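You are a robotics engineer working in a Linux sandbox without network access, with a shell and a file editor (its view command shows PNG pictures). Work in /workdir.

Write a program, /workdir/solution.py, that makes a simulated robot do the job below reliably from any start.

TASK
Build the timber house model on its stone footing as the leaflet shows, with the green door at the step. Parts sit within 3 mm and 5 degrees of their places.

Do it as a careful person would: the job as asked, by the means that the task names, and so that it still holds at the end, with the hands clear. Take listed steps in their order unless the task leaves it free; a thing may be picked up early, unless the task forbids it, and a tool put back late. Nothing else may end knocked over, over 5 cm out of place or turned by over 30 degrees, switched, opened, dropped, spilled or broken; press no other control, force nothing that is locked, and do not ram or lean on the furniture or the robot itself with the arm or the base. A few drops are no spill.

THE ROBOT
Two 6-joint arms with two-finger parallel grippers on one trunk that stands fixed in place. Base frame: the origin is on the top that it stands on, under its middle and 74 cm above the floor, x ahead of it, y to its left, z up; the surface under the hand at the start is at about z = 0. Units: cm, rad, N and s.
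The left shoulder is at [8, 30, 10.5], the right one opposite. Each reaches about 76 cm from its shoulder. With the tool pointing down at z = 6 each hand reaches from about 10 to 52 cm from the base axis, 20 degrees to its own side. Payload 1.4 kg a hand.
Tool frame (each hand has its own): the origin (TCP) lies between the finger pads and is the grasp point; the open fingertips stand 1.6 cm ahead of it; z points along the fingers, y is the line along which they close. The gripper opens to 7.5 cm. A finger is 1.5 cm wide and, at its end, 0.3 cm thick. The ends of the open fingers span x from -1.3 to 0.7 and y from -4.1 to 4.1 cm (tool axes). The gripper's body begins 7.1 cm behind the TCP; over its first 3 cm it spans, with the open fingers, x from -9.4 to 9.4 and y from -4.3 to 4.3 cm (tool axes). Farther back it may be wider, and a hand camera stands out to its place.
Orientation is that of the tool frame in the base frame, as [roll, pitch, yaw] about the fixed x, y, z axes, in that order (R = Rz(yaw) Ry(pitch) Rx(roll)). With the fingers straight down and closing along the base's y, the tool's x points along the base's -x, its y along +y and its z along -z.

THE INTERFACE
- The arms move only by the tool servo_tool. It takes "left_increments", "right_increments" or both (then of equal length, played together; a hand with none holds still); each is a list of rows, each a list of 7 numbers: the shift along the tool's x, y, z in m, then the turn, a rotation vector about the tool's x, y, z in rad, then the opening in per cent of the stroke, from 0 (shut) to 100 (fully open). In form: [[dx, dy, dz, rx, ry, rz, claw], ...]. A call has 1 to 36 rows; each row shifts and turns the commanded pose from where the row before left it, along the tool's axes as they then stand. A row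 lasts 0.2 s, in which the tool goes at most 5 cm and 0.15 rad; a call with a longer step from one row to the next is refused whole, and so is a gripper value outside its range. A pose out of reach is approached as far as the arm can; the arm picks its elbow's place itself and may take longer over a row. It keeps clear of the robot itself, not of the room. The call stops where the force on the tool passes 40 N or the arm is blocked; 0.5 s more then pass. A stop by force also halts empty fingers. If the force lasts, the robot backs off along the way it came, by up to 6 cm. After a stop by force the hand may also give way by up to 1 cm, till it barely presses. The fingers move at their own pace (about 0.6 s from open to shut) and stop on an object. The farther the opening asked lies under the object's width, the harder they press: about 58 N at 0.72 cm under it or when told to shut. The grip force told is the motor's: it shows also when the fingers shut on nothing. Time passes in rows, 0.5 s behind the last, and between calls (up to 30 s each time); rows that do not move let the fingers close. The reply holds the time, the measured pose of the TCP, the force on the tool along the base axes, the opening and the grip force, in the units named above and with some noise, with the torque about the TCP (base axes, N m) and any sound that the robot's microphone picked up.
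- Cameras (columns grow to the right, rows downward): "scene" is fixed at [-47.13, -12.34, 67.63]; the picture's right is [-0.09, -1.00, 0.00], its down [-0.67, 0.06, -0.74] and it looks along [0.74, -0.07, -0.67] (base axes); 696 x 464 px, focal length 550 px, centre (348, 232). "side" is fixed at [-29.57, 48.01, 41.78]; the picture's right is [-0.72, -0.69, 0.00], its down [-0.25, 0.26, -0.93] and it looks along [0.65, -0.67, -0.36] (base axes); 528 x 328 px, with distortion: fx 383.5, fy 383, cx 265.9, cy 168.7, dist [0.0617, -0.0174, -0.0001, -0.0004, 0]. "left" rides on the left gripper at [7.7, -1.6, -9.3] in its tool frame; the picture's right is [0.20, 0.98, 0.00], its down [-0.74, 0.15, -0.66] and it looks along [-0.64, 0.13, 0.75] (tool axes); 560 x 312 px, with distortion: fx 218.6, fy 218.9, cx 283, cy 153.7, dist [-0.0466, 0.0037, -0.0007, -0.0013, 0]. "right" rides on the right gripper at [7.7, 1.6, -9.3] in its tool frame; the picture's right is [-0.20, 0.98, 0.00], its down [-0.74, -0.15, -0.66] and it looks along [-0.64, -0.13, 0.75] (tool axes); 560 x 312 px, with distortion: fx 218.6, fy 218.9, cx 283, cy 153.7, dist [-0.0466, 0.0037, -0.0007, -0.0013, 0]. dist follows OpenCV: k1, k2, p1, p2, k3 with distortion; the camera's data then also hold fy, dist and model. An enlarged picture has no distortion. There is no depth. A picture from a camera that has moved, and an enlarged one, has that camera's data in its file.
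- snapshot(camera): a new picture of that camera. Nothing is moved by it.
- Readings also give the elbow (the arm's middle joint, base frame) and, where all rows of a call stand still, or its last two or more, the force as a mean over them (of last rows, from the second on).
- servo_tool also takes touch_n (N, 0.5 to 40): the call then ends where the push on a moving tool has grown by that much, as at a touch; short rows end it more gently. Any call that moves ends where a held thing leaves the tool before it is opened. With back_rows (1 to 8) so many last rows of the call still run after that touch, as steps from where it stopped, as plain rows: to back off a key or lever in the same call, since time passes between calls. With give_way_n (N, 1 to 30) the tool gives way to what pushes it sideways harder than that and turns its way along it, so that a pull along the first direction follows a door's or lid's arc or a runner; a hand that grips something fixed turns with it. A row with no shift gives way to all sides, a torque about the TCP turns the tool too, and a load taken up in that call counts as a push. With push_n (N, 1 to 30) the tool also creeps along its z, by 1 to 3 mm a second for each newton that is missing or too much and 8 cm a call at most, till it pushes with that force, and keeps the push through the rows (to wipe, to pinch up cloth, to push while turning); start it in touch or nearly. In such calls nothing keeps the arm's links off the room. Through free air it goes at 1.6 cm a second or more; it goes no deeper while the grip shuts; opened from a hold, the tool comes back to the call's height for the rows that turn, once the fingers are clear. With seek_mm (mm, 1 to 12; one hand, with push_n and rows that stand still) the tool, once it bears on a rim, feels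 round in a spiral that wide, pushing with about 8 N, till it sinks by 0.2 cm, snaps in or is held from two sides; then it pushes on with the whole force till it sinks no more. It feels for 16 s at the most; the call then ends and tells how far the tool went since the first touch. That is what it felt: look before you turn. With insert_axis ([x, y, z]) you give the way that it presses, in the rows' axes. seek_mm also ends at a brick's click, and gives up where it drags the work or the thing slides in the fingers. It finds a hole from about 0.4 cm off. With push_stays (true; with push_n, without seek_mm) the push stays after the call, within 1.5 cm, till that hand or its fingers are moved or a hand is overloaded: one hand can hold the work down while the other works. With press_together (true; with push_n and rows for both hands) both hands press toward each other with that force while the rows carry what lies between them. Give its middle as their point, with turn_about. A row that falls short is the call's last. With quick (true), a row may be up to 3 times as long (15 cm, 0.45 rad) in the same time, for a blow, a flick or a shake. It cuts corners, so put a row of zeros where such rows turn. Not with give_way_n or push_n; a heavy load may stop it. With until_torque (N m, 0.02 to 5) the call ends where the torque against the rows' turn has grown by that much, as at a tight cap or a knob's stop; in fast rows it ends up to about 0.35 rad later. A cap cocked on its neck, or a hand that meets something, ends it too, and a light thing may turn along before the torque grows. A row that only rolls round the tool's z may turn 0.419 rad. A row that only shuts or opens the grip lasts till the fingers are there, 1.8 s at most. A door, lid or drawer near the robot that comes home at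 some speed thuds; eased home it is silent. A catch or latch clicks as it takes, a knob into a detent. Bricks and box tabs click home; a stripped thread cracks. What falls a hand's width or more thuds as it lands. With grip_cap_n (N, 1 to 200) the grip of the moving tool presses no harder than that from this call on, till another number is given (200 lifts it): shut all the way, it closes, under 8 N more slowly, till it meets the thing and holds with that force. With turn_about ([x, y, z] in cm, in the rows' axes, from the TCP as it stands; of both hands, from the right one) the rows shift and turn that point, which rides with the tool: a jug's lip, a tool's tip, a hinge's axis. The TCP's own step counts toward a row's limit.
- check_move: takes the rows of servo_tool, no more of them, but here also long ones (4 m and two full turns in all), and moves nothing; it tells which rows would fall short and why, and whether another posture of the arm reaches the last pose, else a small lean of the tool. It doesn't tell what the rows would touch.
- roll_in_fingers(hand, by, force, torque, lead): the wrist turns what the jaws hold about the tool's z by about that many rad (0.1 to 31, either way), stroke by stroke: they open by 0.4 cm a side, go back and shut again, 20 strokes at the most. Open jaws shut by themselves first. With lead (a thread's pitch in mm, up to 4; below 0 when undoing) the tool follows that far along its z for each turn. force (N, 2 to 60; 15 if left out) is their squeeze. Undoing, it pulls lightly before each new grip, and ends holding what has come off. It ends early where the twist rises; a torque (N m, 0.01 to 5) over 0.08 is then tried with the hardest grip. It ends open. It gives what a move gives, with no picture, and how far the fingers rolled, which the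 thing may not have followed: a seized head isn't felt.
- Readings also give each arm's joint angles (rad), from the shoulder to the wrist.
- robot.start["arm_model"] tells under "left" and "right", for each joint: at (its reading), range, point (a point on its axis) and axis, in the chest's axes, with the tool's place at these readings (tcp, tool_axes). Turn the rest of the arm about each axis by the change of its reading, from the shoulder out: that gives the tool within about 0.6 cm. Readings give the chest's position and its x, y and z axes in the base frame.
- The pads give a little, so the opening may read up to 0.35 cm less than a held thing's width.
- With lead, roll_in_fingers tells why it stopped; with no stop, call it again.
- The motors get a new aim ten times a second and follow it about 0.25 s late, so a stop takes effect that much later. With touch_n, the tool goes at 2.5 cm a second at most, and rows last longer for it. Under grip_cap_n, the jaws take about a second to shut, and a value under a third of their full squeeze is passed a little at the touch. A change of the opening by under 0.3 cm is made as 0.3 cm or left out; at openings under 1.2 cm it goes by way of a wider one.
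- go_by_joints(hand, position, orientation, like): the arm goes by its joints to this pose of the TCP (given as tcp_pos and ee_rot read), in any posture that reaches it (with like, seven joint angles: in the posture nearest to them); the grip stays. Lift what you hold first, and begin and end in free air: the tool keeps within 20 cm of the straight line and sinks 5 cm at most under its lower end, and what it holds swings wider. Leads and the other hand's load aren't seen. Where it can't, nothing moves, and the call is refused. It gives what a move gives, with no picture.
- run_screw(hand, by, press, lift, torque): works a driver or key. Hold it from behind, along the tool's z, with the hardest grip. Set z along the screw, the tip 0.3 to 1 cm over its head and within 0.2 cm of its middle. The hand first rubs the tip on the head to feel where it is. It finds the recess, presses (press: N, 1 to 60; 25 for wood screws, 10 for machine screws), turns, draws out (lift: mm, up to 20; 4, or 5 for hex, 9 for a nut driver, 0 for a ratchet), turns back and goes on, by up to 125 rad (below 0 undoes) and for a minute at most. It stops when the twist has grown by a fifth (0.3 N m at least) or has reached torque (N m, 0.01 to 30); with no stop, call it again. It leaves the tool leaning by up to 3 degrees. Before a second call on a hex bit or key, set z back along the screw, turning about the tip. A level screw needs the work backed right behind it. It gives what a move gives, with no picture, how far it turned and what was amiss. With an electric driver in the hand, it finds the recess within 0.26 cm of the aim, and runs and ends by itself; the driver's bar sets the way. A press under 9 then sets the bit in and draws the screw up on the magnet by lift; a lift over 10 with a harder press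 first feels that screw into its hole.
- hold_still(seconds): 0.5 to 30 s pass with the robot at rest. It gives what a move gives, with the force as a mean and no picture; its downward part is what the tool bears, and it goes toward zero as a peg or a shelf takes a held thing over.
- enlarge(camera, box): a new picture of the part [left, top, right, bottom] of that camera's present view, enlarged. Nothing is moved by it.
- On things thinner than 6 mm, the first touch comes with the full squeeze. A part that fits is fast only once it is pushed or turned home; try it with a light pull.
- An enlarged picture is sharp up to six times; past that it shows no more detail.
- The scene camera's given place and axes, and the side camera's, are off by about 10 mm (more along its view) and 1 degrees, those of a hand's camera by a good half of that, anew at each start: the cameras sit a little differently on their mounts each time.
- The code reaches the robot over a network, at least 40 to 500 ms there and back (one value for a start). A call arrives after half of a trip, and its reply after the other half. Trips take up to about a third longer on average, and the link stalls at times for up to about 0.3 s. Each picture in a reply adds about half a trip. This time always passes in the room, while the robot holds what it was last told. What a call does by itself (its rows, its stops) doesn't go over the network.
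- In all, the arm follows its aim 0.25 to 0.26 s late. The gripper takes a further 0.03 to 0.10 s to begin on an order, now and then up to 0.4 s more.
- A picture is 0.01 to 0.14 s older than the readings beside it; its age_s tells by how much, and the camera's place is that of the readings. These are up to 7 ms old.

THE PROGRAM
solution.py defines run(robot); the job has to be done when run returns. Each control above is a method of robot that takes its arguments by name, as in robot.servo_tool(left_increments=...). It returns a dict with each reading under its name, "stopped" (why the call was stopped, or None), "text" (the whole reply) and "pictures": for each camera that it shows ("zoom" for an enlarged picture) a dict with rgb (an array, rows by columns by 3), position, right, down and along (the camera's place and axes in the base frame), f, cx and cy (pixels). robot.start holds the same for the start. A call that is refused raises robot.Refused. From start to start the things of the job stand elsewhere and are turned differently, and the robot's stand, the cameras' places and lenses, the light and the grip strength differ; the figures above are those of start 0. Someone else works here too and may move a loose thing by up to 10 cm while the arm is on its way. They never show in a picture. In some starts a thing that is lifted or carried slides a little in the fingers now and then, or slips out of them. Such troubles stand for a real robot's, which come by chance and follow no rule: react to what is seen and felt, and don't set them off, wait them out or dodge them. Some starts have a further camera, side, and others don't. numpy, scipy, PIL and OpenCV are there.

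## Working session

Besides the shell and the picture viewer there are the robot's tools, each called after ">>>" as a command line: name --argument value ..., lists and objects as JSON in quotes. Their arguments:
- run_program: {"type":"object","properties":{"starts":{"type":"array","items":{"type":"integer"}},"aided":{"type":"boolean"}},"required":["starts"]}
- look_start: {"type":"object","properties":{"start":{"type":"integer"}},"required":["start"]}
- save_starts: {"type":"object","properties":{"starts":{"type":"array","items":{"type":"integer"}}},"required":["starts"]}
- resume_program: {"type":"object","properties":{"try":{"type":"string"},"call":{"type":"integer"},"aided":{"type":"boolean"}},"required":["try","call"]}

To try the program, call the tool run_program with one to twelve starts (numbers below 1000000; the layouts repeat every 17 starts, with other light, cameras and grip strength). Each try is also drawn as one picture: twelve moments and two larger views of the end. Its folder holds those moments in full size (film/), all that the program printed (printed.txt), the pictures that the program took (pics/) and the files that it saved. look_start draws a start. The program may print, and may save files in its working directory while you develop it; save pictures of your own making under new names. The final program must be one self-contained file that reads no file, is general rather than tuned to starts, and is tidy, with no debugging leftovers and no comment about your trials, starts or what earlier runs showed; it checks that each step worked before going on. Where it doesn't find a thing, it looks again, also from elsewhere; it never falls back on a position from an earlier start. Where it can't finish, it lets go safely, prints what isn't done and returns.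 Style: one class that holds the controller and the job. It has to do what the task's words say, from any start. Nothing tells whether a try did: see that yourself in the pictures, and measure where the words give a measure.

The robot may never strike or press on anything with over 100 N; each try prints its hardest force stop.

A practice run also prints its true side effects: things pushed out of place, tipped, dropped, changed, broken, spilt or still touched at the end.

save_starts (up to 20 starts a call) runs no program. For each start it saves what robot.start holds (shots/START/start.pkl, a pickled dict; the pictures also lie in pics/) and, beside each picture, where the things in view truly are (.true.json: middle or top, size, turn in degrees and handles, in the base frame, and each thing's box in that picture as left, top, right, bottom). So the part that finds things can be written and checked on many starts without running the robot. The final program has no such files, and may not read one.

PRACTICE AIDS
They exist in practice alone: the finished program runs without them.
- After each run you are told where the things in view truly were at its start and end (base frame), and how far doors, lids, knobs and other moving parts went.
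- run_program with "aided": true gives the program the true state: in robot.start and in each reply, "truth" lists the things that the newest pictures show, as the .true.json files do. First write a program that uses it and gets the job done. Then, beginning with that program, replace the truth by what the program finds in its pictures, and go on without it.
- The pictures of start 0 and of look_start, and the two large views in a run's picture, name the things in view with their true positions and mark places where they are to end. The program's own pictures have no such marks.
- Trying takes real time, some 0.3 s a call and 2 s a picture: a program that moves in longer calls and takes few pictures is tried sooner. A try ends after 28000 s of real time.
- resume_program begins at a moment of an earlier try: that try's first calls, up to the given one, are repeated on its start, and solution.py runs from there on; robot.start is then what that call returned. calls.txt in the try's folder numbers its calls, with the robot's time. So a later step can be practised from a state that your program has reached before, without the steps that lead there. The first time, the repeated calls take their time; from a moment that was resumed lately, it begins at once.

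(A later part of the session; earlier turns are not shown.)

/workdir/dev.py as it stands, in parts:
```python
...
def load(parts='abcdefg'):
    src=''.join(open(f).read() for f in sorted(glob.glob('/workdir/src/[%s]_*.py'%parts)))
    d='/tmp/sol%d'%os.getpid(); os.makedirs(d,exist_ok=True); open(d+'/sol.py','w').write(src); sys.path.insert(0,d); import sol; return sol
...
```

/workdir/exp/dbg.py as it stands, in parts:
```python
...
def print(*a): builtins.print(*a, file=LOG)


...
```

```bash
cd /workdir && cat src/g_job.py; cat exp/dbg.py exp/drop.py exp/fin.py
```

```text
    # ------------------------------------------------------------ handling

    def see(self, views, may_slide=True):
        """Fit what is known to the views. Things that do not show as they should are left out, and noted."""
        if not views:
            return
        held = self.held()
        for thing in held:
            self.doubt(thing, 0.3 * IN_HAND)
        before = self.belief()
        self.fit(views)
        astray = [thing for thing in self.all_but(held) if thing.match < 0.32 - 2.5 / max(thing.shown, 1)]
        loose = [thing for thing in held if may_slide and thing.shown > 5 and thing.match < 0.7]
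        if astray or loose:
            print('   doubt', [(t.kind, round(float(t.shown)), round(float(t.match), 2)) for t in astray + loose])  # DEBUG
            supports = [thing.shown * (thing.match - 0.45) for thing in loose]
            self.restore(before)
            self.fit(views, self.all_but(astray + loose))
            for thing, support in zip(loose, supports):
                self.follow(thing, views, support)
        for post in self.of_kind("post"):
            if post.shown > 8 and post.match > 0.6 and self.read_grooves(post, views):
                print('   TURNED', post.grooves)  # DEBUG
                astray.append(post)
        latest = max(thing.step or 0 for thing in self.things)
        for thing in astray:
            built_in = thing.step is not None and thing.step < latest - 4
            thing.sure = built_in or hasattr(thing.parent, "shoulder")

    def follow(self, thing, views, support):
        """Fit a held part to the views, as having slid in the fingers where that has clearly more support."""
        arm, before = thing.parent, self.belief()
        down = -unit(self.pose(arm)[2, :3] * [1, 0, 1])
        guesses = [(thing.kind, shift(*TIP) @ turn(1, angle * DEG) @ shift(*(way * down - TIP)) @ thing.local)
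                   for way in (-0.8, 0, 0.8, 1.6, 2.4) for angle in (-26, -13, 0, 13, 26)]
        outcomes = self.try_out(thing, guesses, views, SLID, arm)
        print('   follow', round(support, 1), outcomes and (round(outcomes[0][0], 1), to_twist(thing.local @ inv(guesses[7][1])).round(2)))  # DEBUG
        if not outcomes or outcomes[0][0] < support + 3 + 0.05 * thing.shown:
            self.restore(before)
            self.fit(views, [thing])

    def pick(self, plan):
        arm, thing, pose = plan.arm, plan.thing, self.pose(plan.thing)
        if self.held():
            way = -(pose @ plan.grasp)[:3, 2]
        else:
            slant = max(self.slants(thing), key=lambda slant: self.ease(arm, thing, pose, slant)[plan.index])
            way = way_out(pose @ plan.grasp, slant)
        rise = self.rise(thing, pose, pose @ plan.grasp, way)

        def target(height):
            return along(way, height) @ self.pose(thing) @ plan.grasp

        def check(views):
            self.see(views)
            print('   hover', round(thing.shown, 1), round(thing.match, 2))  # DEBUG
            if not thing.sure or (thing.shown > 4 and thing.match < 0.3 - 0.1 * self.troubles):
                thing.sure = False
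                raise RuntimeError(f"the {thing.kind} is not where it was")

        if not self.held():
            self.make_way(arm, self.solve(arm, np.array([target(rise), self.pose(plan.parent) @ plan.goal @ plan.grasp])))
            for member in [thing] + [other for other in self.things if other is thing.parent]:
                self.doubt(member, 0.3 * member.spread)
        self.set_gap(arm, plan.width + LEEWAY)
        self.travel(arm, *self.solve(arm, target([rise, 0])))
        arm.way = way
        check([self.overview(camera) for camera in (arm, *self.fixed)])
        for _ in range(2):
            check(self.close_ups(self.outline(thing), [arm]))
            self.steer(arm, target(rise - 1.2), TIP + [[0, 0, 0], [3, 0, 0]], 0.15)
        thing.sure = False
        self.slide(arm, target(0))
        self.set_gap(arm, 0, grip_cap_n=GRIP_FORCE)
        print('   picked', round((self.pose(arm) - target(0))[:3, 3] @ way, 2), arm.stance.gap, way)  # DEBUG
        if abs(arm.stance.gap + 0.05 - plan.width) > 0.25:
            self.set_gap(arm, max(plan.width, arm.stance.gap) + LEEWAY)
            raise RuntimeError(f"the {thing.kind} is not gripped")
        self.take_hold(plan)
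        giver = self.other(arm)
        if giver.held:
            giver.way = -self.pose(giver)[:3, 2]
            self.let_go(giver)
        else:
            self.withdraw(arm, rise)
        self.see(self.close_ups(self.outline(thing), [arm, *self.fixed], 2.5))
        self.withdraw(arm)

    def take_hold(self, plan):
        """The pads have squared and centred the part."""
        arm, thing = plan.arm, plan.thing
        local = shift(*-TIP) @ inv(self.pose(arm)) @ self.pose(thing)
        normal = local[:3, :3] @ PARTS[thing.kind].normals[plan.index]
        skew = np.cross(normal * np.sign(normal[1]), [0, 1, 0])
        local = from_twist(np.r_[0, 0, 0, skew]) @ local
        local[1, 3] -= (local @ plan.grasp @ [*TIP, 1])[1]
        self.attach(thing, arm, shift(*TIP) @ local, IN_HAND + np.r_[0, 0, 0, 0.5 * np.abs(skew)])
        arm.held, arm.grasp, thing.sure, thing.step, thing.stray = thing, plan.index, True, None, False

    def let_go(self, arm):
        thing, arm.held = arm.held, None
        self.set_gap(arm, arm.stance.gap + LEEWAY)
        self.withdraw(arm, self.rise(thing, self.pose(thing), self.pose(arm), arm.way))

    def hand_over(self, plan):
        arm, thing = plan.arm, plan.thing
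        angles = self.solve(arm, plan.goal @ inv(thing.local))
        self.make_way(arm, angles)
        self.travel(arm, angles)
        self.pick(plan.taker)

    def misfit(self, plan):
        """How far the corners of the part's foot are aside from their places and above them, and how it is turned."""
        foot, pose, goal = self.foot(plan.thing), self.pose(plan.thing), self.pose(plan.parent) @ plan.goal
        offsets = apply(pose, foot) - apply(goal, foot)
        return Record(aside=np.linalg.norm(offsets[:, :2], axis=1).max(), above=offsets[:, 2].mean(),
                      turned=angle_of(inv(goal) @ pose))

    def foot(self, thing):
        return block(*0.8 * thing.shape.high[:2], 0, 0)[::2]

    def place(self, plan):
        arm, thing, part = plan.arm, plan.thing, PARTS[plan.thing.kind]
        passes, enters = (part.passes, part.enters) if plan.parent else (1, 0)

        def target(height):
            return shift(z=height) @ self.pose(plan.parent) @ plan.goal @ inv(thing.local)

        def points(height):
            skin = apply(self.pose(plan.parent) @ plan.goal, thing.shape.skin)
            skin = skin[skin[:, 2] < skin[:, 2].min() + 5]
            return np.vstack([skin + [0, 0, height], skin * [1, 1, 0] + [0, 0, skin[:, 2].min() + enters - 1]])

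        def check():
            above = self.misfit(plan).above
            self.see(self.close_ups(points(above), self.cameras.values(), 1.5), above > enters - 0.5)
            misfit, slide = self.misfit(plan), shift(*-TIP) @ thing.local @ plan.grasp @ shift(*TIP)
            print('   misfit', np.round([misfit.aside, misfit.above, misfit.turned / DEG], 2), round(thing.shown, 1), round(thing.match, 2), arm.force)  # DEBUG
            if misfit.above > enters - 0.5:
                if not self.things[0].sure:
                    raise RuntimeError("the footing is not where it was")
                if thing.match < 0.25:
                    raise RuntimeError(f"the {thing.kind} is not seen in the hand")
                if np.linalg.norm(slide[:3, 3]) > 0.7 or angle_of(slide) > 6 * DEG:
                    raise RuntimeError(f"the {thing.kind} has slid in the fingers")
            return misfit

        def line_up(height):
            for attempt in range(5):
                self.steer(arm, target(height), apply(thing.local, self.foot(thing)), 0.08 if plan.parent else 0.2)
                misfit = check()
                if misfit.aside < (0.11 + 0.02 * attempt if plan.parent else 0.6) + misfit.turned:
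                    return
            raise RuntimeError(f"the {thing.kind} does not line up")

        def sink(height):
            self.slide(arm, target(height))
            misfit = check()
            stuck = misfit.above > height + 0.45 or misfit.turned > 5 * DEG
            if stuck and (misfit.above > enters - 0.5 or self.troubles < 2):
                raise RuntimeError(f"the {thing.kind} does not go in")
            return misfit

        self.make_way(arm, self.solve(arm, target(np.array([0, passes + HOVER]))))
        self.travel(arm, *self.solve(arm, target(np.array([passes + HOVER, 0]))))
        arm.sinks = np.arange(0, passes + HOVER + 2, 2.5)
        self.face(self.other(arm), points(enters + 0.4), [self.eye(arm)], [thing], 35)
        arm.sinks = [0]
        for member in self.family(self.things[0]):
            self.doubt(member, 0.1 * member.spread)
        self.see([self.overview(camera) for camera in self.arms])
        check()
        if passes > enters + 1:
            line_up(passes + 0.5)
        if passes <= enters + 1 or sink(enters + 0.4).aside > 0.13:
            line_up(enters + 0.4)
        for height in (enters - 0.9, enters - 2.2):
            if height > 0.05:
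                sink(max(height, 0.25))
        sink(-0.1)
        self.release(plan)

    def release(self, plan):
        arm, thing = plan.arm, plan.thing
        pose = self.pose(thing)
        thing.spots = []
        if plan.parent:
            self.attach(thing, plan.parent, shift(z=max(self.misfit(plan).above, 0) / 2) @ plan.goal, SET_DOWN)
        else:
            self.attach(thing, None, shift(*(pose - plan.goal)[:2, 3]) @ plan.goal, ON_TABLE)
        self.let_go(arm)
        self.see(self.close_ups(self.outline(thing), self.cameras.values()))
        thing.sure = thing.sure and thing.match > 0.45
        print('   released', to_twist(inv(plan.goal) @ thing.local).round(2), round(thing.shown, 1), round(thing.match, 2))  # DEBUG

    # ------------------------------------------------------------ the job

    def undone(self):
        """The steps whose part does not sit in its place. A part that was seen to sit there gets more leeway."""
        steps = []
        for step, (kind, place) in enumerate(STEPS):
            for thing in self.of_kind(kind):
                off = shift(*-thing.shape.middle) @ inv(self.pose(self.things[0]) @ place @ PARTS[kind].turns)
                off = off @ self.pose(thing) @ shift(*thing.shape.middle)
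                error = np.maximum(np.linalg.norm(off[:, :3, 3], axis=1) / 0.25, angle_of(off) / (4.2 * DEG)).min()
                if thing.parent is self.things[0] and error < (2 if thing.step == step else 1):
                    thing.step = step
                    break
                if thing.step == step:
                    thing.step = None
            else:
                steps.append((kind, place))
        return steps

    def advance(self):
        """Make the next move. Returns whether one was left to make."""
        self.review()
        steps = self.undone()
        if not steps:
            return False
        things = [thing for thing in self.of_kind(steps[0][0]) if thing.step is None]
        things = self.held() or [thing for thing in things if thing.stray and self.troubles < 3] or things
        plan = self.choose(things, next(place for kind, place in steps if kind == things[0].kind))
        print('PLAN', len(steps), plan.thing.kind, 'place' if plan.arm.held else 'pick', plan.arm.name, round(plan.worth, 1), self.pose(plan.thing)[:3, 3].round(1), 'direct' if plan.parent else plan.goal[:3, 3].round(0), 'HANDOVER' if plan.taker else '')  # DEBUG
        target = self.pose(plan.parent) @ plan.goal if plan.arm.held else self.pose(plan.thing)
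        self.attempts.append((plan.arm, target @ plan.grasp))
        if not plan.arm.held:
            self.pick(plan)
        elif plan.taker:
            self.hand_over(plan)
        else:
            self.place(plan)
        self.attempts.pop()
        if len(self.undone()) < len(steps):
            self.attempts = []
        return True

    def recover(self):
        """After a trouble: note what has slipped out of the fingers, and get the hands clear."""
        self.take_readings(self.robot.hold_still(seconds=1))
        self.headroom = -np.inf
        for stance in self.stances:
            self.remove(stance)
        for arm in self.arms:
            arm.sinks = [0]
            if arm.held:
                thing = arm.held
                thing.sure = arm.stance.gap > EMPTY
                if not thing.sure:
                    self.attach(thing, None, self.pose(thing), FALLING)
                    arm.held = None
        for arm in self.arms:
            self.withdraw(arm)
        if self.troubles % 4 == 0:
            for arm in self.arms:
                self.try_travel(arm, PARKED)

    def build(self):
        for arm in self.arms:
            self.unfold(arm)
        for _ in range(100):
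            try:
                if self.troubles:
                    self.recover()
                if not self.surveyed:
                    self.survey()
                elif not self.advance():
                    break
                self.troubles = 0
            except (RuntimeError, self.robot.Refused) as trouble:
                print('TROUBLE', trouble)  # DEBUG
                self.troubles += 1
                if self.troubles > 9:
                    raise

    def set_down(self):
        """Put what a hand still holds on a free spot; failing that, lower it till it touches."""
        for thing in self.held():
            arm = thing.parent
            with contextlib.suppress(RuntimeError, self.robot.Refused):
                plans = [self.make_plan(thing, self.picks(thing) + self.eases(thing, spot), None, spot)
                         for spot in self.free_spots(thing, 40)]
                self.place(max(plans, key=lambda plan: plan.worth))
            if arm.held:
                arm.way = UP
                with contextlib.suppress(RuntimeError, self.robot.Refused):
                    self.slide(arm, shift(z=-self.outline(thing)[:, 2].min()) @ self.pose(arm))
                self.attach(thing, None, self.pose(thing), ON_TABLE)
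                self.let_go(arm)

    def work(self):
        try:
            self.build()
        except (RuntimeError, self.robot.Refused) as trouble:
            print("Stopped:", trouble)
            for remedy in (self.recover, self.set_down):
                with contextlib.suppress(RuntimeError, self.robot.Refused):
                    remedy()
        for arm in self.arms:
            with contextlib.suppress(RuntimeError, self.robot.Refused):
                self.make_way(arm, self.angles(arm))
        left = [kind for kind, _ in self.undone()]
        print("Not in place: " + ", ".join(left) if left else "The house is built.")


# ======================================================================== development wrapper
import time, pickle, traceback, builtins
np.set_printoptions(precision=2, suppress=True, linewidth=200)
NAMES = {'stone footing': 'footing', 'corner post': 'post', 'wall plate': 'plate', 'house leaflet': 'leaflet'}


DUMP = False
LOG = open('log.txt', 'w', buffering=1)


def print(*a): builtins.print(*a, file=LOG)


def draw(b, view, sc=1.5):
    im = cv2.resize(view.rgb[..., ::-1].copy(), None, fx=sc, fy=sc, interpolation=cv2.INTER_CUBIC)
    if not b.things: return im
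    P = b.viewpoint(view.camera, view.stance)[0]
    e = edge_points(view, b.scene(seen_from=P), range(len(b.things)), 1)
    if len(e.points) < 2: return im
    lk, pl, _ = edge_profiles(view, e, 1); s = (lk * np.exp(-.5 * (pl / 1.1) ** 2)).max(1)
    for u, g in zip(e.pixels, s):
        cv2.circle(im, tuple(((u + .5) * sc * 8 - 4).astype(int)), 8, (0, 255, 0) if g > .35 else (0, 255, 255) if g > .12 else (255, 0, 255), -1, cv2.LINE_AA, 3)
    return im


class Spy:
    def __init__(s, robot):
        s._r, s.calls, s.truth, s.clock = robot, 0, {}, 0
        s.start, s.Refused = robot.start, robot.Refused

    def __getattr__(s, name):
        def call(**k):
            r = getattr(s._r, name)(**k); s.calls += 1; s.clock = r.get('clock', s.clock)
            if r.get('stopped'): print('   STOPPED', r['stopped'], '|', r['text'][:600].replace('\n', ' ; '))
            for word in ('thud', 'click', 'crack', 'sound', 'heard'):
                if word in r['text'].lower(): print('   SOUND', [l for l in r['text'].split('\n') if word in l.lower()]); break
            if name == 'check_move' and 'short' in r['text']: print('   CHECK', len(list(k.values())[0]), r['text'][:230])
            if name == 'enlarge': s.seen += r.get('truth') or []
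            return r
        return call
    seen = []


class Dev(HouseBuilder):
    shots, depth, surveying = 0, 0, True

    def save(s, views, tag):
        if not views: return
        ims = [cv2.resize(draw(s, v), (840, 468 if v.rgb.shape[1] == 560 else 540)) for v in views[:4]]
        ims = [np.pad(i, ((0, 540 - len(i)), (0, 0), (0, 0))) for i in ims]
        if len(ims) == 3: ims.append(0 * ims[0])
        im = np.vstack([np.hstack(ims[k:k + 2]) for k in range(0, len(ims), 2)])
        s.shots += 1; cv2.imwrite('d%03d_%s.jpg' % (s.shots, tag), im, [1, 80]); return s.shots

    def see(s, views, *a):
        HouseBuilder.see(s, views, *a)
        s.dump(views)
        if views: n = s.save(views, 'fit'); print('      [d%s c%d]' % (n, s.robot.calls), s.compare())

    def dump(s, views):
        if not DUMP: return
        with open('views.pkl', 'ab') as f:
            for v in views:
                pickle.dump(dict(cam=v.camera.name, png=cv2.imencode('.png', v.rgb)[1], depth=cv2.imencode('.png', v.robot_depth.clip(0, 255).astype(np.uint8))[1], focal=v.focal, centre=v.centre, n=s.shots + 1,
                                 eye=s.viewpoint(v.camera, v.stance)[0], things=[(t.kind, s.pose(t), getattr(t, 'shown', 0), getattr(t, 'match', 0)) for t in s.things]), f)

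    def note_groove(s, post, view, quarter, facing, darker, n):
        with open('grooves.txt', 'a') as f: builtins.print(s.shots, [t is post for t in s.things].index(True), view.camera.name, quarter, round(facing, 2), round(darker, 2), n, round(view.focal / np.linalg.norm(s.eye(view.camera, view.stance) - s.pose(post)[:3, 3]), 1), file=f)

    def try_out(s, thing, guesses, views, *a):
        s.depth += 1; out = HouseBuilder.try_out(s, thing, guesses, views, *a); s.depth -= 1
        if s.headroom < 20 and len(views) < 8 and (not s.surveying or out): print('      [d%s]' % s.save(views[-4:], 'try'), s.compare([thing]))
        return out

    def compare(s, things=None):
        """estimate against truth, relative to the footing where that was seen"""
        seen, s.robot.seen = s.robot.seen, []
        for t in seen:
            if 'footing' in t['name']: s.F = shift(*t['centre'][:2]) @ turn(2, t['yaw'] * DEG)
        if not seen or not hasattr(s, 'F'): return ''
        G = s.F @ inv(s.pose(s.things[0])); out = []
        for t in things or [getattr(s, 'current', None)]:
            c = [x for x in seen if t and NAMES.get(x['name'], x['name']) == t.kind]
            if not c: continue
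            P = G @ s.pose(t); m = (P @ [*t.shape.middle, 1])[:3]
            x = min(c[::-1], key=lambda x: np.linalg.norm(x['centre'] - m))
            sym = {'post': 360, 'chimney': 90}.get(t.kind, 180)
            out.append('err %s yaw %.0f tilt %.1f/%s' % (m - x['centre'], (np.arctan2(P[1, 0], P[0, 0]) / DEG - x['yaw'] + sym / 2) % sym - sym / 2, np.arccos(min(P[2, 2], 1)) / DEG, x['tilt']))
        return ' '.join(out)

    def survey(s):
        log, enl = [], s.enlarge

        def enlarge(camera, area):
            v = enl(camera, area); log.append(dict(cam=camera.name, tag='%d.0' % len(log), rgb=v.rgb, focal=v.focal, centre=v.centre, stances=[dict(vars(a.stance)) for a in s.arms])); return v
        s.enlarge = enlarge
        try: HouseBuilder.survey(s)
        finally:
            del s.enlarge; pickle.dump(log, open('log.pkl', 'wb')); pickle.dump(dict(s.robot.start), open('start.pkl', 'wb'))
        s.surveying = False
        print('FOUND', [(t.kind, s.pose(t)[:2, 3].round(1).tolist()) for t in s.things])

    def pick(s, plan):
        s.current = plan.thing; return HouseBuilder.pick(s, plan)

    def advance(s):
        print('=== call', s.robot.calls, 'clock %.0f cpu %.0f' % (s.robot.clock, time.process_time()))
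        s.dump_state()
        if s.robot.calls > 3000: raise ValueError('too long')
        return HouseBuilder.advance(s)

    def recover(s):
        s.dump_state()
        s.total = getattr(s, 'total', 0) + 1
        if s.total > 22: raise ValueError('too many troubles')
        return HouseBuilder.recover(s)

    def dump_state(s, name=None):
        class P(pickle.Pickler):
            def persistent_id(p, o):
                for k, v in SHARED.items():
                    if o is v: return k
        with open(name or 'st_%d.pkl' % s.robot.calls, 'wb') as f: P(f).dump({k: v for k, v in vars(s).items() if k != 'robot' and not callable(v)})

    def load_state(s, path):
        class U(pickle.Unpickler):
            def persistent_load(p, k): return SHARED[k]
        old = U(open(path, 'rb')).load(); vars(s).update(old); s.total = 0


SHARED = {**SHAPES, **{k: globals()[k] for k in ('ON_TABLE', 'IN_SLOT', 'IN_HAND', 'SLID', 'SET_DOWN', 'FALLING', 'ASKEW')}}
RESUME, Scenario = None, Dev


def run(robot):
    if RESUME:
        b = Scenario.__new__(Scenario); b.robot = Spy(robot); b.robot.calls = RESUME[1]
        b.load_state('/workdir/runs/%s/st_%d.pkl' % RESUME); b.unfold = lambda arm: arm.side > 0 and getattr(b, 'patch', int)()
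    else: b = Scenario(Spy(robot))
    try:
        b.work()
    except Exception:
        print(traceback.format_exc()); builtins.print(traceback.format_exc()[-150:])
    builtins.print(open('log.txt').read().strip().split('\n')[-1][:150], 'END troubles', getattr(b, 'total', 0), 'call', b.robot.calls, 'clock %.0f cpu %.0f' % (b.robot.clock, time.process_time()))


class Dropper(Dev):
    armed, fuse = None, 0

    def play(s, arm, aims, **options):
        if arm.held is not None and arm.held is s.armed and not options and np.abs(aims[-1] - arm.aim).max() > 0.02:
            if s.fuse < len(aims):
                HouseBuilder.play(s, arm, aims[:s.fuse + 1]); s.armed = None; held, arm.held = arm.held, None
                print('DROP', held.kind, s.pose(held)[:3, 3].round(1))
                s.set_gap(arm, arm.stance.gap + 0.8); s.play(arm, [arm.aim] * 3); s.set_gap(arm, 0); arm.held = held
                raise RuntimeError('dropped')
            s.fuse -= len(aims)
        HouseBuilder.play(s, arm, aims, **options)

    def seek_anyhow(s, thing, views, near, reach):
        if s.surveyed:
            s.nd = getattr(s, 'nd', 0) + 1
            s.extra = (thing, views, near, reach); s.dump_state('seek_%d.pkl' % s.nd); s.extra = None; print('   seek dump', s.nd)
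        return HouseBuilder.seek_anyhow(s, thing, views, near, reach)


class Scenario(Dropper):
    def build(s):
        for arm in s.arms: s.unfold(arm)
        s.survey(); R = np.random.default_rng(int(abs(s.pose(s.things[0])[0, 3]) * 1000)); s.verdicts = []
        for kind in R.permutation(['end wall', R.choice(['window wall', 'door wall']), 'plate', 'gable', 'ridge beam', 'roof', 'chimney']):
            kind = str(kind); thing = s.of_kind(kind)[R.integers(len(s.of_kind(kind)))]; place = next(p for k, p in STEPS if k == kind)
            s.armed, s.fuse, s.troubles, s.total, s.attempts = thing, int(R.integers(3, 22)), 0, 0, []; verdict = 'LONG'
            print('#########', kind, s.fuse)
            for k in range(16):
                try:
                    if s.troubles: s.recover()
                    print('=== call', s.robot.calls); s.dump_state(); s.review()
                    plan = s.choose([thing], place)
                    print('PLAN', plan.thing.kind, 'place' if plan.arm.held else 'pick', plan.arm.name, round(plan.worth, 1), s.pose(plan.thing)[:3, 3].round(1), 'direct' if plan.parent else plan.goal[:3, 3].round(0), 'HANDOVER' if plan.taker else '', '' if PARTS[kind].firm[plan.index] else 'MAKESHIFT')
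                    target = s.pose(plan.parent) @ plan.goal if plan.arm.held else s.pose(plan.thing)
                    s.attempts.append((plan.arm, target @ plan.grasp))
                    if not plan.arm.held: s.pick(plan)
                    elif plan.taker: s.hand_over(plan)
                    elif plan.parent and s.armed is None: verdict = 'ok'; break
                    elif plan.parent:
                        q = s.solve(plan.arm, shift(z=PARTS[kind].passes + HOVER) @ target @ plan.grasp); s.make_way(plan.arm, q); s.travel(plan.arm, q); s.fuse = 0
                        if s.armed is not None: s.armed = None; verdict = 'nodrop'; break
                    else: s.place(plan)
                    s.attempts.pop(); s.troubles = 0
                except (RuntimeError, s.robot.Refused) as trouble:
                    print('TROUBLE', trouble); s.troubles += 1
                    if s.troubles > 4 or 'not found' in str(trouble) or (s.troubles > 2 and 'no grasp' in str(trouble)): verdict = 'FAIL'; break
            s.armed = None; print('VERDICT', kind, verdict); s.verdicts.append(kind + ':' + verdict)
            with contextlib.suppress(RuntimeError): s.recover()
            with contextlib.suppress(RuntimeError): s.set_down()
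            if thing.spread is FALLING: s.remove(thing)

    def work(s):
        s.build(); print(' '.join(s.verdicts))


def run(robot):
    HouseBuilder(robot).work()
```

```bash
cd /workdir && cat /tmp/t4.py; cat dev.py ed.py show lg; nproc; free -g; ls runs/027_start1 | head -20; ls runs/*/log.pkl | wc -l
```

```text
from dev import *
import io,contextlib
def replay(run,upto=None):
    b,V,n=new_log(run); k=len(b.cameras)+2; V=V[:upto or k+12]
    for v in V:
        if v.camera.name in('left','right'): b.keep(v)
    with contextlib.redirect_stdout(io.StringIO()):
        b.register(V[:k]); b.register(V[k:k+2]); b.register(V[k+2:k+4])
        for v in V[k+4:]: b.checked_fit([v])
    return b,V,n
def crops(b,V,p,r=3.5,size=200):
    out=[]
    for v in V:
        E=inv(b.viewpoint(v.camera,v.stance)[0]); c=apply(E,np.array([p]))
        if not in_sight(v,c)[0]: continue
        u=project(v,c)[0]; h=r*v.focal/c[0,2]; M=np.array([[size/2/h,0,size/2-u[0]*size/2/h],[0,size/2/h,size/2-u[1]*size/2/h]])
        im=cv2.warpAffine(v.rgb[...,::-1].copy(),M,(size,size),flags=cv2.INTER_CUBIC); im2=im.copy()
        e=edge_points(v,b.scene(seen_from=inv(E)),range(len(b.things)),1); lk,pl=edge_profiles(v,e,1); s=(lk*np.exp(-.5*(pl/1.1)**2)).max(1)
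        for q,g in zip(e.pixels@M[:,:2].T+M[:,2],s): cv2.circle(im2,tuple(q.astype(int)),1,(0,255,0) if g>.35 else (0,255,255) if g>.12 else (255,0,255),-1)
        cv2.putText(im,v.camera.name[:2],(2,12),0,.45,(0,0,255)); out.append(np.vstack([im,im2]))
    return out
if __name__=='__main__':
    b,V,n=replay(sys.argv[1]); T=b.trusted(V); print(len(V),len(T))
    with contextlib.redirect_stdout(io.StringIO()) as f: b.find_missing(V)
    print(''.join(l[:140]+'\n' for l in f.getvalue()[f.getvalue().index('chimney'):].split('\n')[:9])); report(b,n)
    W=layout(n); F=[T for k,T in W if k=='footing'][0]; P=b.pose(b.things[0])@inv(F)@[T for k,T in W if k=='chimney'][0]; print(P[:3,3])
    if not b.of_kind('chimney'): b.add_thing('chimney',P)
    o=crops(b,T,P[:3,3]+[0,0,1.5]); cv2.imwrite('v/a.png',np.hstack(o[:7]))
"""development helpers (not part of the solution)"""
import sys,pickle,json,time,glob,os
sys.path.insert(0,'/workdir'); from mont import mont
def load(parts='abcdefg'):
    src=''.join(open(f).read() for f in sorted(glob.glob('/workdir/src/[%s]_*.py'%parts)))
    d='/tmp/sol%d'%os.getpid(); os.makedirs(d,exist_ok=True); open(d+'/sol.py','w').write(src); sys.path.insert(0,d); import sol; return sol
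S=load(); globals().update({k:v for k,v in vars(S).items() if not k.startswith('__')})
np.set_printoptions(precision=2,suppress=True,linewidth=170)
NAMES={'stone footing':'footing','corner post':'post','wall plate':'plate','house leaflet':'leaflet'}
def truth_world(things):
    W=[]
    for t in things:
        k=NAMES.get(t['name'],t['name'])
        if k not in SHAPES: continue
        if k=='post' and t['centre'][2]<2: continue
        W.append((k,shift(*t['centre'][:2],0.6*k.endswith('wall'))@turn(2,t['yaw']*DEG)))
    w=[T for k,T in W if k.endswith('wall')]
    if len(w)==4: W.append(('rack',shift(*np.mean([T[:2,3] for T in w],0))@frame(w[0][:3,:3].T)))
    return W
def layout(n): return truth_world(json.load(open(f'/workdir/shots/{n%17}/pics/000_scene.true.json'))['things'])
def draw(b,view,sc=2,mask=False):
    im=cv2.resize(view.rgb[...,::-1].copy(),None,fx=sc,fy=sc,interpolation=cv2.INTER_CUBIC)
    if mask:
        cs,_=cv2.findContours((view.robot_depth<900).astype(np.uint8),cv2.RETR_LIST,cv2.CHAIN_APPROX_NONE); cv2.polylines(im,[(c*sc).astype(np.int32) for c in cs],True,(255,128,0),1)
    if not b.things: return im
    P=b.viewpoint(view.camera,view.stance)[0]; e=edge_points(view,b.scene(seen_from=P),range(len(b.things)),1)
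    if len(e.points)<2: return im
    lk,pl,_=edge_profiles(view,e,1); s=(lk*np.exp(-.5*(pl/1.1)**2)).max(1)
    for u,g in zip(e.pixels,s): cv2.circle(im,tuple(((u+.5)*sc*8-4).astype(int)),8,(0,255,0) if g>.35 else (0,255,255) if g>.12 else (255,0,255),-1,cv2.LINE_AA,3)
    return im
def old_log(run,tags=None):
    L=pickle.load(open(f'/workdir/runs/{run}/log.pkl','rb')); n=int(run.split('start')[1])
    st=pickle.load(open(f'/workdir/shots/{n}/start.pkl' if os.path.exists(f'/workdir/shots/{n}') else f'/workdir/shots/{n%17}/start.pkl','rb'))
    b=HouseBuilder(Record(start=st)); V=[]
    for e in L:
        if e['cam'] not in('left','right') or (tags and not tags(e)): continue
        for a in b.arms: a.aim=inverse(inv(a.shoulder)@e['cmd'][a.name])
        b.take_readings(e['read']); V.append(b.make_view(b.cameras[e['cam']],e['pic'])); V[-1].tag=e['cam'][0]+e['tag']
    return b,V,n
def start_of(n): return pickle.load(open(f'/workdir/shots/{n}/start.pkl','rb'))
def new_log(run,tags=None):
    L=pickle.load(open(f'/workdir/runs/{run}/log.pkl','rb')); n=int(run.split('start')[1])
    b=HouseBuilder(Record(start=pickle.load(open(f'/workdir/runs/{run}/start.pkl','rb')) if os.path.exists(f'/workdir/runs/{run}/start.pkl') else start_of(n))); V=[]
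    for e in L:
        if tags and not tags(e): continue
        for a,s in zip(b.arms,e['stances']): a.stance=Record(**s)
        V.append(b.make_view(b.cameras[e['cam']],dict(rgb=e['rgb'],f=e['focal'],cx=e['centre'][0]+.5,cy=e['centre'][1]+.5))); V[-1].tag=e['cam'][0]+e['tag']
    return b,V,n
SYM={'post':90,'chimney':90,'footing':360,'leaflet':360}
def report(b,n):
    W=layout(n); F=[T for k,T in W if k=='footing'][0]; G=F@inv(b.pose(b.things[0])); out=[]
    for t in b.things:
        c=[T for k,T in W if k==t.kind]
        P=G@b.pose(t)
        if not c: out.append('%s@%s'%(t.kind,P[:2,3].round(0))); continue
        T=min(c,key=lambda T:np.linalg.norm(T[:3,3]-P[:3,3])); s=SYM.get(t.kind,180)
        d=inv(T)@P; yaw=(np.arctan2(d[1,0],d[0,0])/DEG+s/2)%s-s/2
        e=np.linalg.norm(d[:2,3]); out.append('%s %.1f/%.0f%s'%(t.kind[:6],e,yaw,' BAD' if e>.8 or abs(yaw)>12 else ''))
    miss=[k for k in STOCK if len(b.of_kind(k))<STOCK[k]]
    print(n,'|'.join(out),'MISSING' if miss else '',miss,'gauge',to_twist(G)[[0,1,5]])
def edit(p, *pairs):
    s=open(p).read()
    for a,b in pairs:
        if isinstance(a,tuple):
            i=s.index(a[0]); j=s.index(a[1],i) if a[1] else len(s); s=s[:i]+b+s[j:]
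        else:
            assert s.count(a)==1,(p,a,s.count(a)); s=s.replace(a,b)
    open(p,'w').write(s)
#!/usr/bin/env python3
# show RUN:shot[:tile] ... -> v/a.png (tiles of debug overlays)
import sys,glob,cv2,numpy as np
T=[]
for a in sys.argv[1:]:
    p=a.split(':'); im=cv2.imread(glob.glob('/workdir/runs/%s/d%03d*'%(p[0],int(p[1])))[0])
    t=[im[y:y+540,x:x+840] for y in range(0,len(im),540) for x in range(0,im.shape[1],840)]
    T+=[t[int(k)] for k in p[2]] if len(p)>2 else [x for x in t if x.any()]
w=3 if len(T)>4 else 2
T=[cv2.resize(t,(1260//w,810//w),interpolation=cv2.INTER_AREA) for t in T]; T+=[0*T[0]]*(-len(T)%w)
cv2.imwrite('/workdir/v/a.png',np.vstack([np.hstack(T[k:k+w]) for k in range(0,len(T),w)]))
#!/bin/bash
# lg RUN : compact log after the survey
sed -n '/FOUND/,$p' /workdir/runs/$1/log.txt | grep -v -E "steered" | awk '/^ +\[d/{d=$0; sub(/^ +/,"",d); next} {print $0, d; d=""}' | cut -c1-${2:-200}
2
               total        used        free      shared  buff/cache   available
Mem:               3           0           3           0           0           3
Swap:              0           0           0
calls.txt
d001_try.jpg
d002_try.jpg
d003_try.jpg
d004_try.jpg
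d005_try.jpg
d006_fit.jpg
d007_fit.jpg
d008_fit.jpg
d009_fit.jpg
d010_try.jpg
d011_try.jpg
d012_try.jpg
d013_try.jpg
d014_fit.jpg
d015_fit.jpg
d016_fit.jpg
d017_fit.jpg
d018_fit.jpg
d019_fit.jpg
68
```

```bash
cd /workdir && grep -n -B12 -A12 "fell short" runs/027_start7/log.txt | cut -c1-220 | head -120
```

```text
193-=== call 359
194-PLAN gable place left 1.4 [37.6  3.2  4. ] direct  
195-VERDICT gable ok
196-   short [-0.   -0.76  2.55  0.42  0.01 -0.03] [-0.   -0.73  2.6   0.5   0.02 -0.03] clock: 839.6
197-left_tcp_pos: [31.68, 29.62, 12.3]
198-left_ee_rot: [-3.089, 0.935, -3.
199-######### door wall 12
200-=== call 365
201-PLAN door wall pick left 7.7 [36.9 53.5  0.6] direct  
202-   short [0.69 0.32 1.7  0.89 0.17 0.59] [0.7  0.28 1.59 0.9  0.24 0.57] clock: 850.9
203-left_tcp_pos: [34.6, 53.27, 5.91]
204-left_ee_rot: [-3.129, 0.283, -3.0
205:TROUBLE the left arm was stopped: it fell short
206-=== call 371
207-PLAN door wall pick left 5.7 [36.9 53.5  0.6] direct  
208-   doubt [('roof', 19, 0.1), ('rack', 36, 0.11), ('end wall', 18, 0.01), ('window wall', 48, 0.06), ('end wall', 30, 0.08), ('door wall', 29, 0.07), ('gable', 12, 0.02)]
209-      [d43 c377] err [-0.28 -3.03 -0.07] yaw 3 tilt 0.3/0
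210-   hover 0.0 0.0
211-TROUBLE the door wall is not where it was
212-=== call 378
213-REVIEW roof [34.6 29.1  2.4]
214-      [d44] err [-0.26 -2.18  0.23] yaw -9 tilt 6.4/1
215-   study roof 2 [] 0.39
216-   seek dump 4
217-roof [(0.07, [43.1, 29.6])]
--
493-       [29.4 31.6  5.4] (-8.3, [(35.4, 0.22)])
494-      [d138] 
495-       [35.3 31.6  5.4] (-10.2, [(43.5, 0.22)])
496-      [d139] 
497-       [32.9 27.5  0.5] (24.3, [(51.5, 0.92)])
498-      [d140] err [-0.09  0.06 -0.1 ] yaw 1 tilt 7.9/8
499-   study roof 4 31.8 0.94
500-   -> True [34.  28.4  0.9] [-0.   -0.14  0.99]
501-PLAN chimney pick left 7.1 [ 29.4 -26.6   0. ] direct  
502-   short [-1.14  0.91  0.9   0.65  0.11  0.08] [-1.15  0.94  0.8   0.7   0.12  0.07] clock: 1689.5
503-left_tcp_pos: [29.8, -24.83, 5.5]
504-left_ee_rot: [-3.099, 0.691, 1.8
505:TROUBLE the left arm was stopped: it fell short
506-=== call 757
507-PLAN chimney pick right 5.8 [ 29.4 -26.6   0. ] direct  
508-      [d141 c765] err [ 0.15 -0.1  -0.01] yaw 0 tilt 0.0/0
509-   hover 9.8 0.62
510-      [d142 c766] err [ 0.15 -0.16 -0.01] yaw 0 tilt 0.0/0
511-   hover 14.7 0.37
512-      steered 0.18 [-1. -7.  4. -9.  3.  2.]
513-      [d143 c769] err [ 0.16 -0.17 -0.01] yaw 0 tilt 0.0/0
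514-   hover 11.5 0.31
515-      steered 0.08 [ 1. -1.  1. -1.  4.  5.]
516-   picked -0.07 2.14 [0. 0. 1.]
517-DROP chimney [ 29.2 -26.8   2.4]
```

```bash
cd /workdir && sed -n 150,201p runs/027_start7/log.txt | cut -c1-170; sed -n '355,372p;748,757p' runs/027_start7/calls.txt | cut -c1-260; ls runs/027_start7/film; cat runs/027_start7/printed.txt | tail -5; ls runs/027_start7 | grep -v -E "^(d[0-9]|st_|seek)"
```

```text
=== call 279
PLAN gable pick left 7.2 [40.2 -6.9 -0. ] direct  
      [d31 c285] err [ 0.15 -0.05  0.04] yaw 0 tilt 0.0/0
   hover 10.9 0.99
      [d32 c286] err [ 0.16 -0.05  0.04] yaw 0 tilt 0.0/0
   hover 12.1 0.87
      steered 0.13 [ 3.  6.  2. -2.  6.  1.]
      [d33 c288] err [ 0.14 -0.05  0.04] yaw 0 tilt 0.0/0
   hover 16.3 0.95
      steered 0.13 [ 1.  6.  1. -2.  7.  2.]
   picked -0.39 0.76 [0. 0. 1.]
   doubt [('ridge beam', 16, 0.14)]
      [d34 c293] err [ 0.07 -0.04  0.05] yaw 0 tilt 0.4/0
=== call 293
PLAN gable place left 3.0 [40.3 -6.8  3.9] direct  
DROP gable [37.7  3.6 11.1]
TROUBLE dropped
=== call 301
REVIEW ridge beam [ 30.4 -30.6   0.4]
      [d35] err [ 0.19 -0.14  0.38] yaw -0 tilt 2.1/0
   study ridge beam 2 10.0 0.72
   -> True [ 30.4 -30.6   0.4] [-0.03 -0.02  1.  ]
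REVIEW gable [37.6  3.6 11.1]
   seek dump 3
gable [(0.31, [37.0, 5.3]), (0.3, [37.4, 3.4])]
      [d36] err [ 0.01 -0.    0.04] yaw -0 tilt 0.0/0
       [37.   5.3  1.2] (14.3, [(38.1, 0.83)])
      [d37] 
       [37.6  3.2 -0. ] (14.4, [(39.6, 0.81)])
      [d38] err [0.04 0.05 0.04] yaw 0 tilt 0.0/0
   study gable 2 17.4 0.9
   -> True [37.6  3.2 -0. ] [0. 0. 1.]
PLAN gable pick left 5.0 [37.6  3.2 -0. ] direct  
      [d39 c349] err [-0.02  0.04  0.04] yaw -0 tilt 0.0/0
   hover 23.0 0.78
      [d40 c350] err [-0.    0.04  0.04] yaw -0 tilt 0.0/0
   hover 18.4 0.91
      steered 0.06 [-1.  4. -5.  3.  2.  0.]
      [d41 c353] err [0.   0.04 0.04] yaw -0 tilt 0.0/0
   hover 18.8 0.87
      steered 0.05 [ 0.  4. -3.  3.  3.  0.]
   picked -0.14 0.74 [0. 0. 1.]
      [d42 c359] err [0.06 0.01 0.05] yaw 0 tilt 0.2/0
=== call 359
PLAN gable place left 1.4 [37.6  3.2  4. ] direct  
VERDICT gable ok
   short [-0.   -0.76  2.55  0.42  0.01 -0.03] [-0.   -0.73  2.6   0.5   0.02 -0.03] clock: 839.6
left_tcp_pos: [31.68, 29.62, 12.3]
left_ee_rot: [-3.089, 0.935, -3.
######### door wall 12
=== call 365
PLAN door wall pick left 7.7 [36.9 53.5  0.6] direct  
355 813.0 s servo_tool
356 815.5 s servo_tool
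357 816.0 s enlarge
358 816.6 s enlarge
359 817.3 s enlarge
360 820.0 s hold_still
361 820.6 s check_move
362 824.5 s servo_tool
363 839.6 s servo_tool
364 841.1 s servo_tool
365 844.3 s servo_tool
366 846.4 s servo_tool
367 847.6 s check_move
368 850.9 s servo_tool
369 852.9 s hold_still
370 853.3 s check_move
371 856.2 s servo_tool
372 858.3 s servo_tool
748 1677.0 s enlarge
749 1677.7 s enlarge
750 1679.8 s check_move
751 1681.9 s servo_tool
752 1683.3 s servo_tool
753 1683.7 s check_move
754 1689.5 s servo_tool
755 1691.4 s hold_still
756 1691.9 s check_move
757 1693.8 s servo_tool
00_0s.png
01_48s.png
02_91s.png
03_150s.png
04_281s.png
05_400s.png
06_659s.png
07_856s.png
08_1057s.png
09_1310s.png
10_1541s.png
11_1888s.png
ridge beam:ok roof:ok gable:ok door wall:ok plate:ok chimney:ok end wall:FAIL END troubles 3 call 849 clock 1888 cpu 421
calls.txt
film
film.png
grooves.txt
log.pkl
log.txt
pics
printed.txt
solution.py
start.pkl
```

```bash
cd /workdir; grep -h -A3 -E "STOPPED|   short" runs/*/log.txt | cut -c1-330 | head -60
```

```text
   STOPPED stopped in row 2 (left hand): the force on the tool passed its limit at 40 N (the readings are from after the stop); the commanded pose is now the measured one
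      [d75 c315] err [-0.28  1.39 -3.  ] yaw 15 tilt 0.7/56
   released [ 0.05  0.13 -0.05 -0.01 -0.01  0.02] 52.8 0.06
=== STEP end wall [-6.  0.] call 315 clock 625 cpu 204
--
   STOPPED stopped in row 9 (left hand): the held thing left the tool; the commanded pose is now the measured one | clock: 1012.5 ; left_tcp_pos: [23.43, 44.35, 34.04] ; left_ee_rot: [-3.114, 0.768, -2.435] ; left_force: [0.7, -1.0, 1.2] ; left_wrist_torque: [0.0, 0.0, 0.01] ; left_finger_gap: 0.0 ; left_grip_force: 40.2 ; left_
   SOUND ['heard: thud']
TROUBLE the left arm was stopped: stopped in row 9 (left hand): the held thing left the tool; the commanded pose is now the measured one
   SOUND ['heard: thud']
--
   short [ 1.09 -0.54  2.25  1.49  0.1  -0.46] [ 1.13 -0.45  2.31  1.51  0.05 -0.53] clock: 259.3
left_tcp_pos: [13.07, 35.63, 12.16]
left_ee_rot: [-3.072, -0.096, -
TROUBLE the left arm was stopped: it fell short
--
   STOPPED stopped in row 12 (right hand): the held thing left the tool; the commanded pose is now the measured one | clock: 287.6 ; left_tcp_pos: [28.32, 29.97, 34.17] ; left_ee_rot: [-3.101, 0.756, -3.084] ; left_force: [1.2, -1.0, 0.3] ; left_wrist_torque: [0.02, -0.03, 0.01] ; left_finger_gap: 0.0 ; left_grip_force: 44.4 ; l
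   short [ 1.49 -0.25  2.03  1.29 -0.26 -1.24] [ 1.49 -0.25  2.02  1.3  -0.26 -1.24] clock: 287.6
left_tcp_pos: [28.32, 29.97, 34.17]
left_ee_rot: [-3.101, 0.756, -3
TROUBLE the right arm was stopped: stopped in row 12 (right hand): the held thing left the tool; the commanded pose is now the measured one
--
   STOPPED stopped in row 6 (right hand): the held thing left the tool; the commanded pose is now the measured one | clock: 436.7 ; left_tcp_pos: [28.42, 29.74, 34.14] ; left_ee_rot: [-3.105, 0.76, -3.087] ; left_force: [0.7, -0.7, -0.7] ; left_wrist_torque: [-0.03, 0.01, 0.0] ; left_finger_gap: 0.0 ; left_grip_force: 45.2 ; lef
   short [ 1.23 -0.35  2.09  1.37 -0.1  -0.84] [0.42 0.18 1.73 1.17 0.08 1.18] clock: 436.7
left_tcp_pos: [28.42, 29.74, 34.14]
left_ee_rot: [-3.105, 0.76, -3.
TROUBLE the right arm was stopped: stopped in row 6 (right hand): the held thing left the tool; the commanded pose is now the measured one
--
   short [-1.74  0.71  0.92  1.17  0.43  0.78] [-1.74  0.85  0.46  1.48  0.43  0.77] clock: 709.9
left_tcp_pos: [-6.36, -17.74, 11.89]
left_ee_rot: [-3.094, 0.549, 0
TROUBLE the left arm was stopped: it fell short
   short [-1.74  0.71  0.91  1.17  0.43  0.78] [-1.74  0.82  0.49  1.47  0.43  0.78] clock: 712.5
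left_tcp_pos: [-6.36, -17.75, 11.89]
left_ee_rot: [-3.094, 0.549, 0
TROUBLE the left arm was stopped: it fell short
   short [-1.74  0.71  0.91  1.17  0.43  0.78] [-1.74  0.82  0.49  1.47  0.43  0.78] clock: 715.1
left_tcp_pos: [-6.36, -17.76, 11.89]
left_ee_rot: [-3.094, 0.549, 0
TROUBLE the left arm was stopped: it fell short
   short [-1.74  0.71  0.91  1.17  0.43  0.78] [-1.74  0.81  0.49  1.47  0.43  0.78] clock: 717.8
left_tcp_pos: [-6.36, -17.77, 11.89]
left_ee_rot: [-3.094, 0.549, 0
TROUBLE the left arm was stopped: it fell short
   short [-1.74  0.71  0.91  1.17  0.43  0.78] [-1.74  0.81  0.5   1.46  0.43  0.78] clock: 720.4
left_tcp_pos: [-6.36, -17.77, 11.9]
left_ee_rot: [-3.094, 0.549, 0.
TROUBLE the left arm was stopped: it fell short
   short [-1.74  0.71  0.91  1.17  0.43  0.78] [-1.74  0.81  0.5   1.46  0.43  0.78] clock: 723.0
left_tcp_pos: [-6.36, -17.78, 11.9]
left_ee_rot: [-3.094, 0.549, 0.
TROUBLE the left arm was stopped: it fell short
   short [-1.74  0.71  0.91  1.17  0.43  0.78] [-1.74  0.81  0.5   1.46  0.43  0.78] clock: 725.6
left_tcp_pos: [-6.36, -17.79, 11.9]
left_ee_rot: [-3.094, 0.549, 0.
TROUBLE the left arm was stopped: it fell short
   short [-1.74  0.71  0.91  1.17  0.43  0.78] [-1.74  0.81  0.5   1.46  0.43  0.78] clock: 728.2
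left_tcp_pos: [-6.36, -17.79, 11.9]
left_ee_rot: [-3.094, 0.549, 0.
TROUBLE the left arm was stopped: it fell short
   short [-1.74  0.71  0.91  1.17  0.43  0.78] [-1.74  0.81  0.5   1.46  0.43  0.78] clock: 730.8
```

```bash
cd /workdir && cat > solution.py <<'EOF'
import numpy as np
def run(robot):
    def go(tag, rows, **o):
        r = robot.servo_tool(left_increments=rows, **o)
        extra = [l for l in r['text'].split('\n') if not l.startswith(('left_', 'right_', 'clock', 'chest'))]
        print(tag, r['left_tcp_pos'], r['left_ee_rot'], r['left_force'], '|', r['stopped'], '|', extra)
        return r
    Z = [0,0,0,0,0,0,100]
    go('up', [[0,0,-.03,0,0,0,100]]*4+[Z])
    go('far', [[-.04,0,0,0,0,0,100]]*12+[Z]*2)
    go('zero', [Z]*2)
    go('back8', [[.04,0,0,0,0,0,100]]*2+[Z]*2)
    go('back8', [[.04,0,0,0,0,0,100]]*2+[Z]*2)
    r = robot.go_by_joints(hand='left', position=[25,45,12], orientation=[np.pi,0,np.pi], like=robot.start['left_joint angles'])
    print('gbj', r['left_tcp_pos'], r['left_ee_rot'], r['stopped'], [l for l in r['text'].split('\n') if not l.startswith(('left_', 'right_', 'clock', 'chest'))])
    go('zero', [Z]*2)
    go('down', [[0,0,.01,0,0,0,100]]*13+[Z]*2)
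    go('zero', [Z]*2)
    go('up5', [[0,0,-.025,0,0,0,100]]*2+[Z]*2)
    go('up5', [[0,0,-.025,0,0,0,100]]*2+[Z]*2)
    go('touch', [[0,0,.01,0,0,0,100]]*14, touch_n=14)
    go('zero', [Z]*2)
    go('up5', [[0,0,-.025,0,0,0,100]]*2+[Z]*2)
    go('up5', [[0,0,-.025,0,0,0,100]]*2+[Z]*2)
    go('toward own base', [[.02,-.015,0,0,0,0,100]]*11+[Z]*2)
    go('zero', [Z]*2)
    go('away', [[-.02,.015,0,0,0,0,100]]*2+[Z]*2)
    go('away', [[-.02,.015,0,0,0,0,100]]*2+[Z]*2)
EOF
python3 - <<'EOF'
import json
for n in (3,5,8):
    t=json.load(open(f'/workdir/shots/{n}/pics/000_scene.true.json'))['things']
    print(n,[(x['name'][:8],[round(v) for v in x['centre'][:2]]) for x in t if x['centre'][1]>15])
EOF
```

```text
3 [('stone fo', [35, 17]), ('corner p', [22, 31]), ('corner p', [25, 38]), ('corner p', [19, 46]), ('corner p', [22, 51]), ('window w', [35, 38]), ('end wall', [34, 33]), ('end wall', [35, 44]), ('door wal', [36, 49])]
5 [('corner p', [21, 30]), ('corner p', [35, 26]), ('corner p', [26, 39]), ('corner p', [28, 56]), ('window w', [38, 42]), ('end wall', [37, 36]), ('end wall', [38, 47]), ('door wal', [39, 52])]
8 [('stone fo', [37, 15]), ('corner p', [34, 34]), ('corner p', [20, 27]), ('corner p', [20, 35]), ('corner p', [15, 39]), ('window w', [44, 39]), ('end wall', [44, 33]), ('end wall', [44, 44]), ('door wal', [43, 50])]
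```

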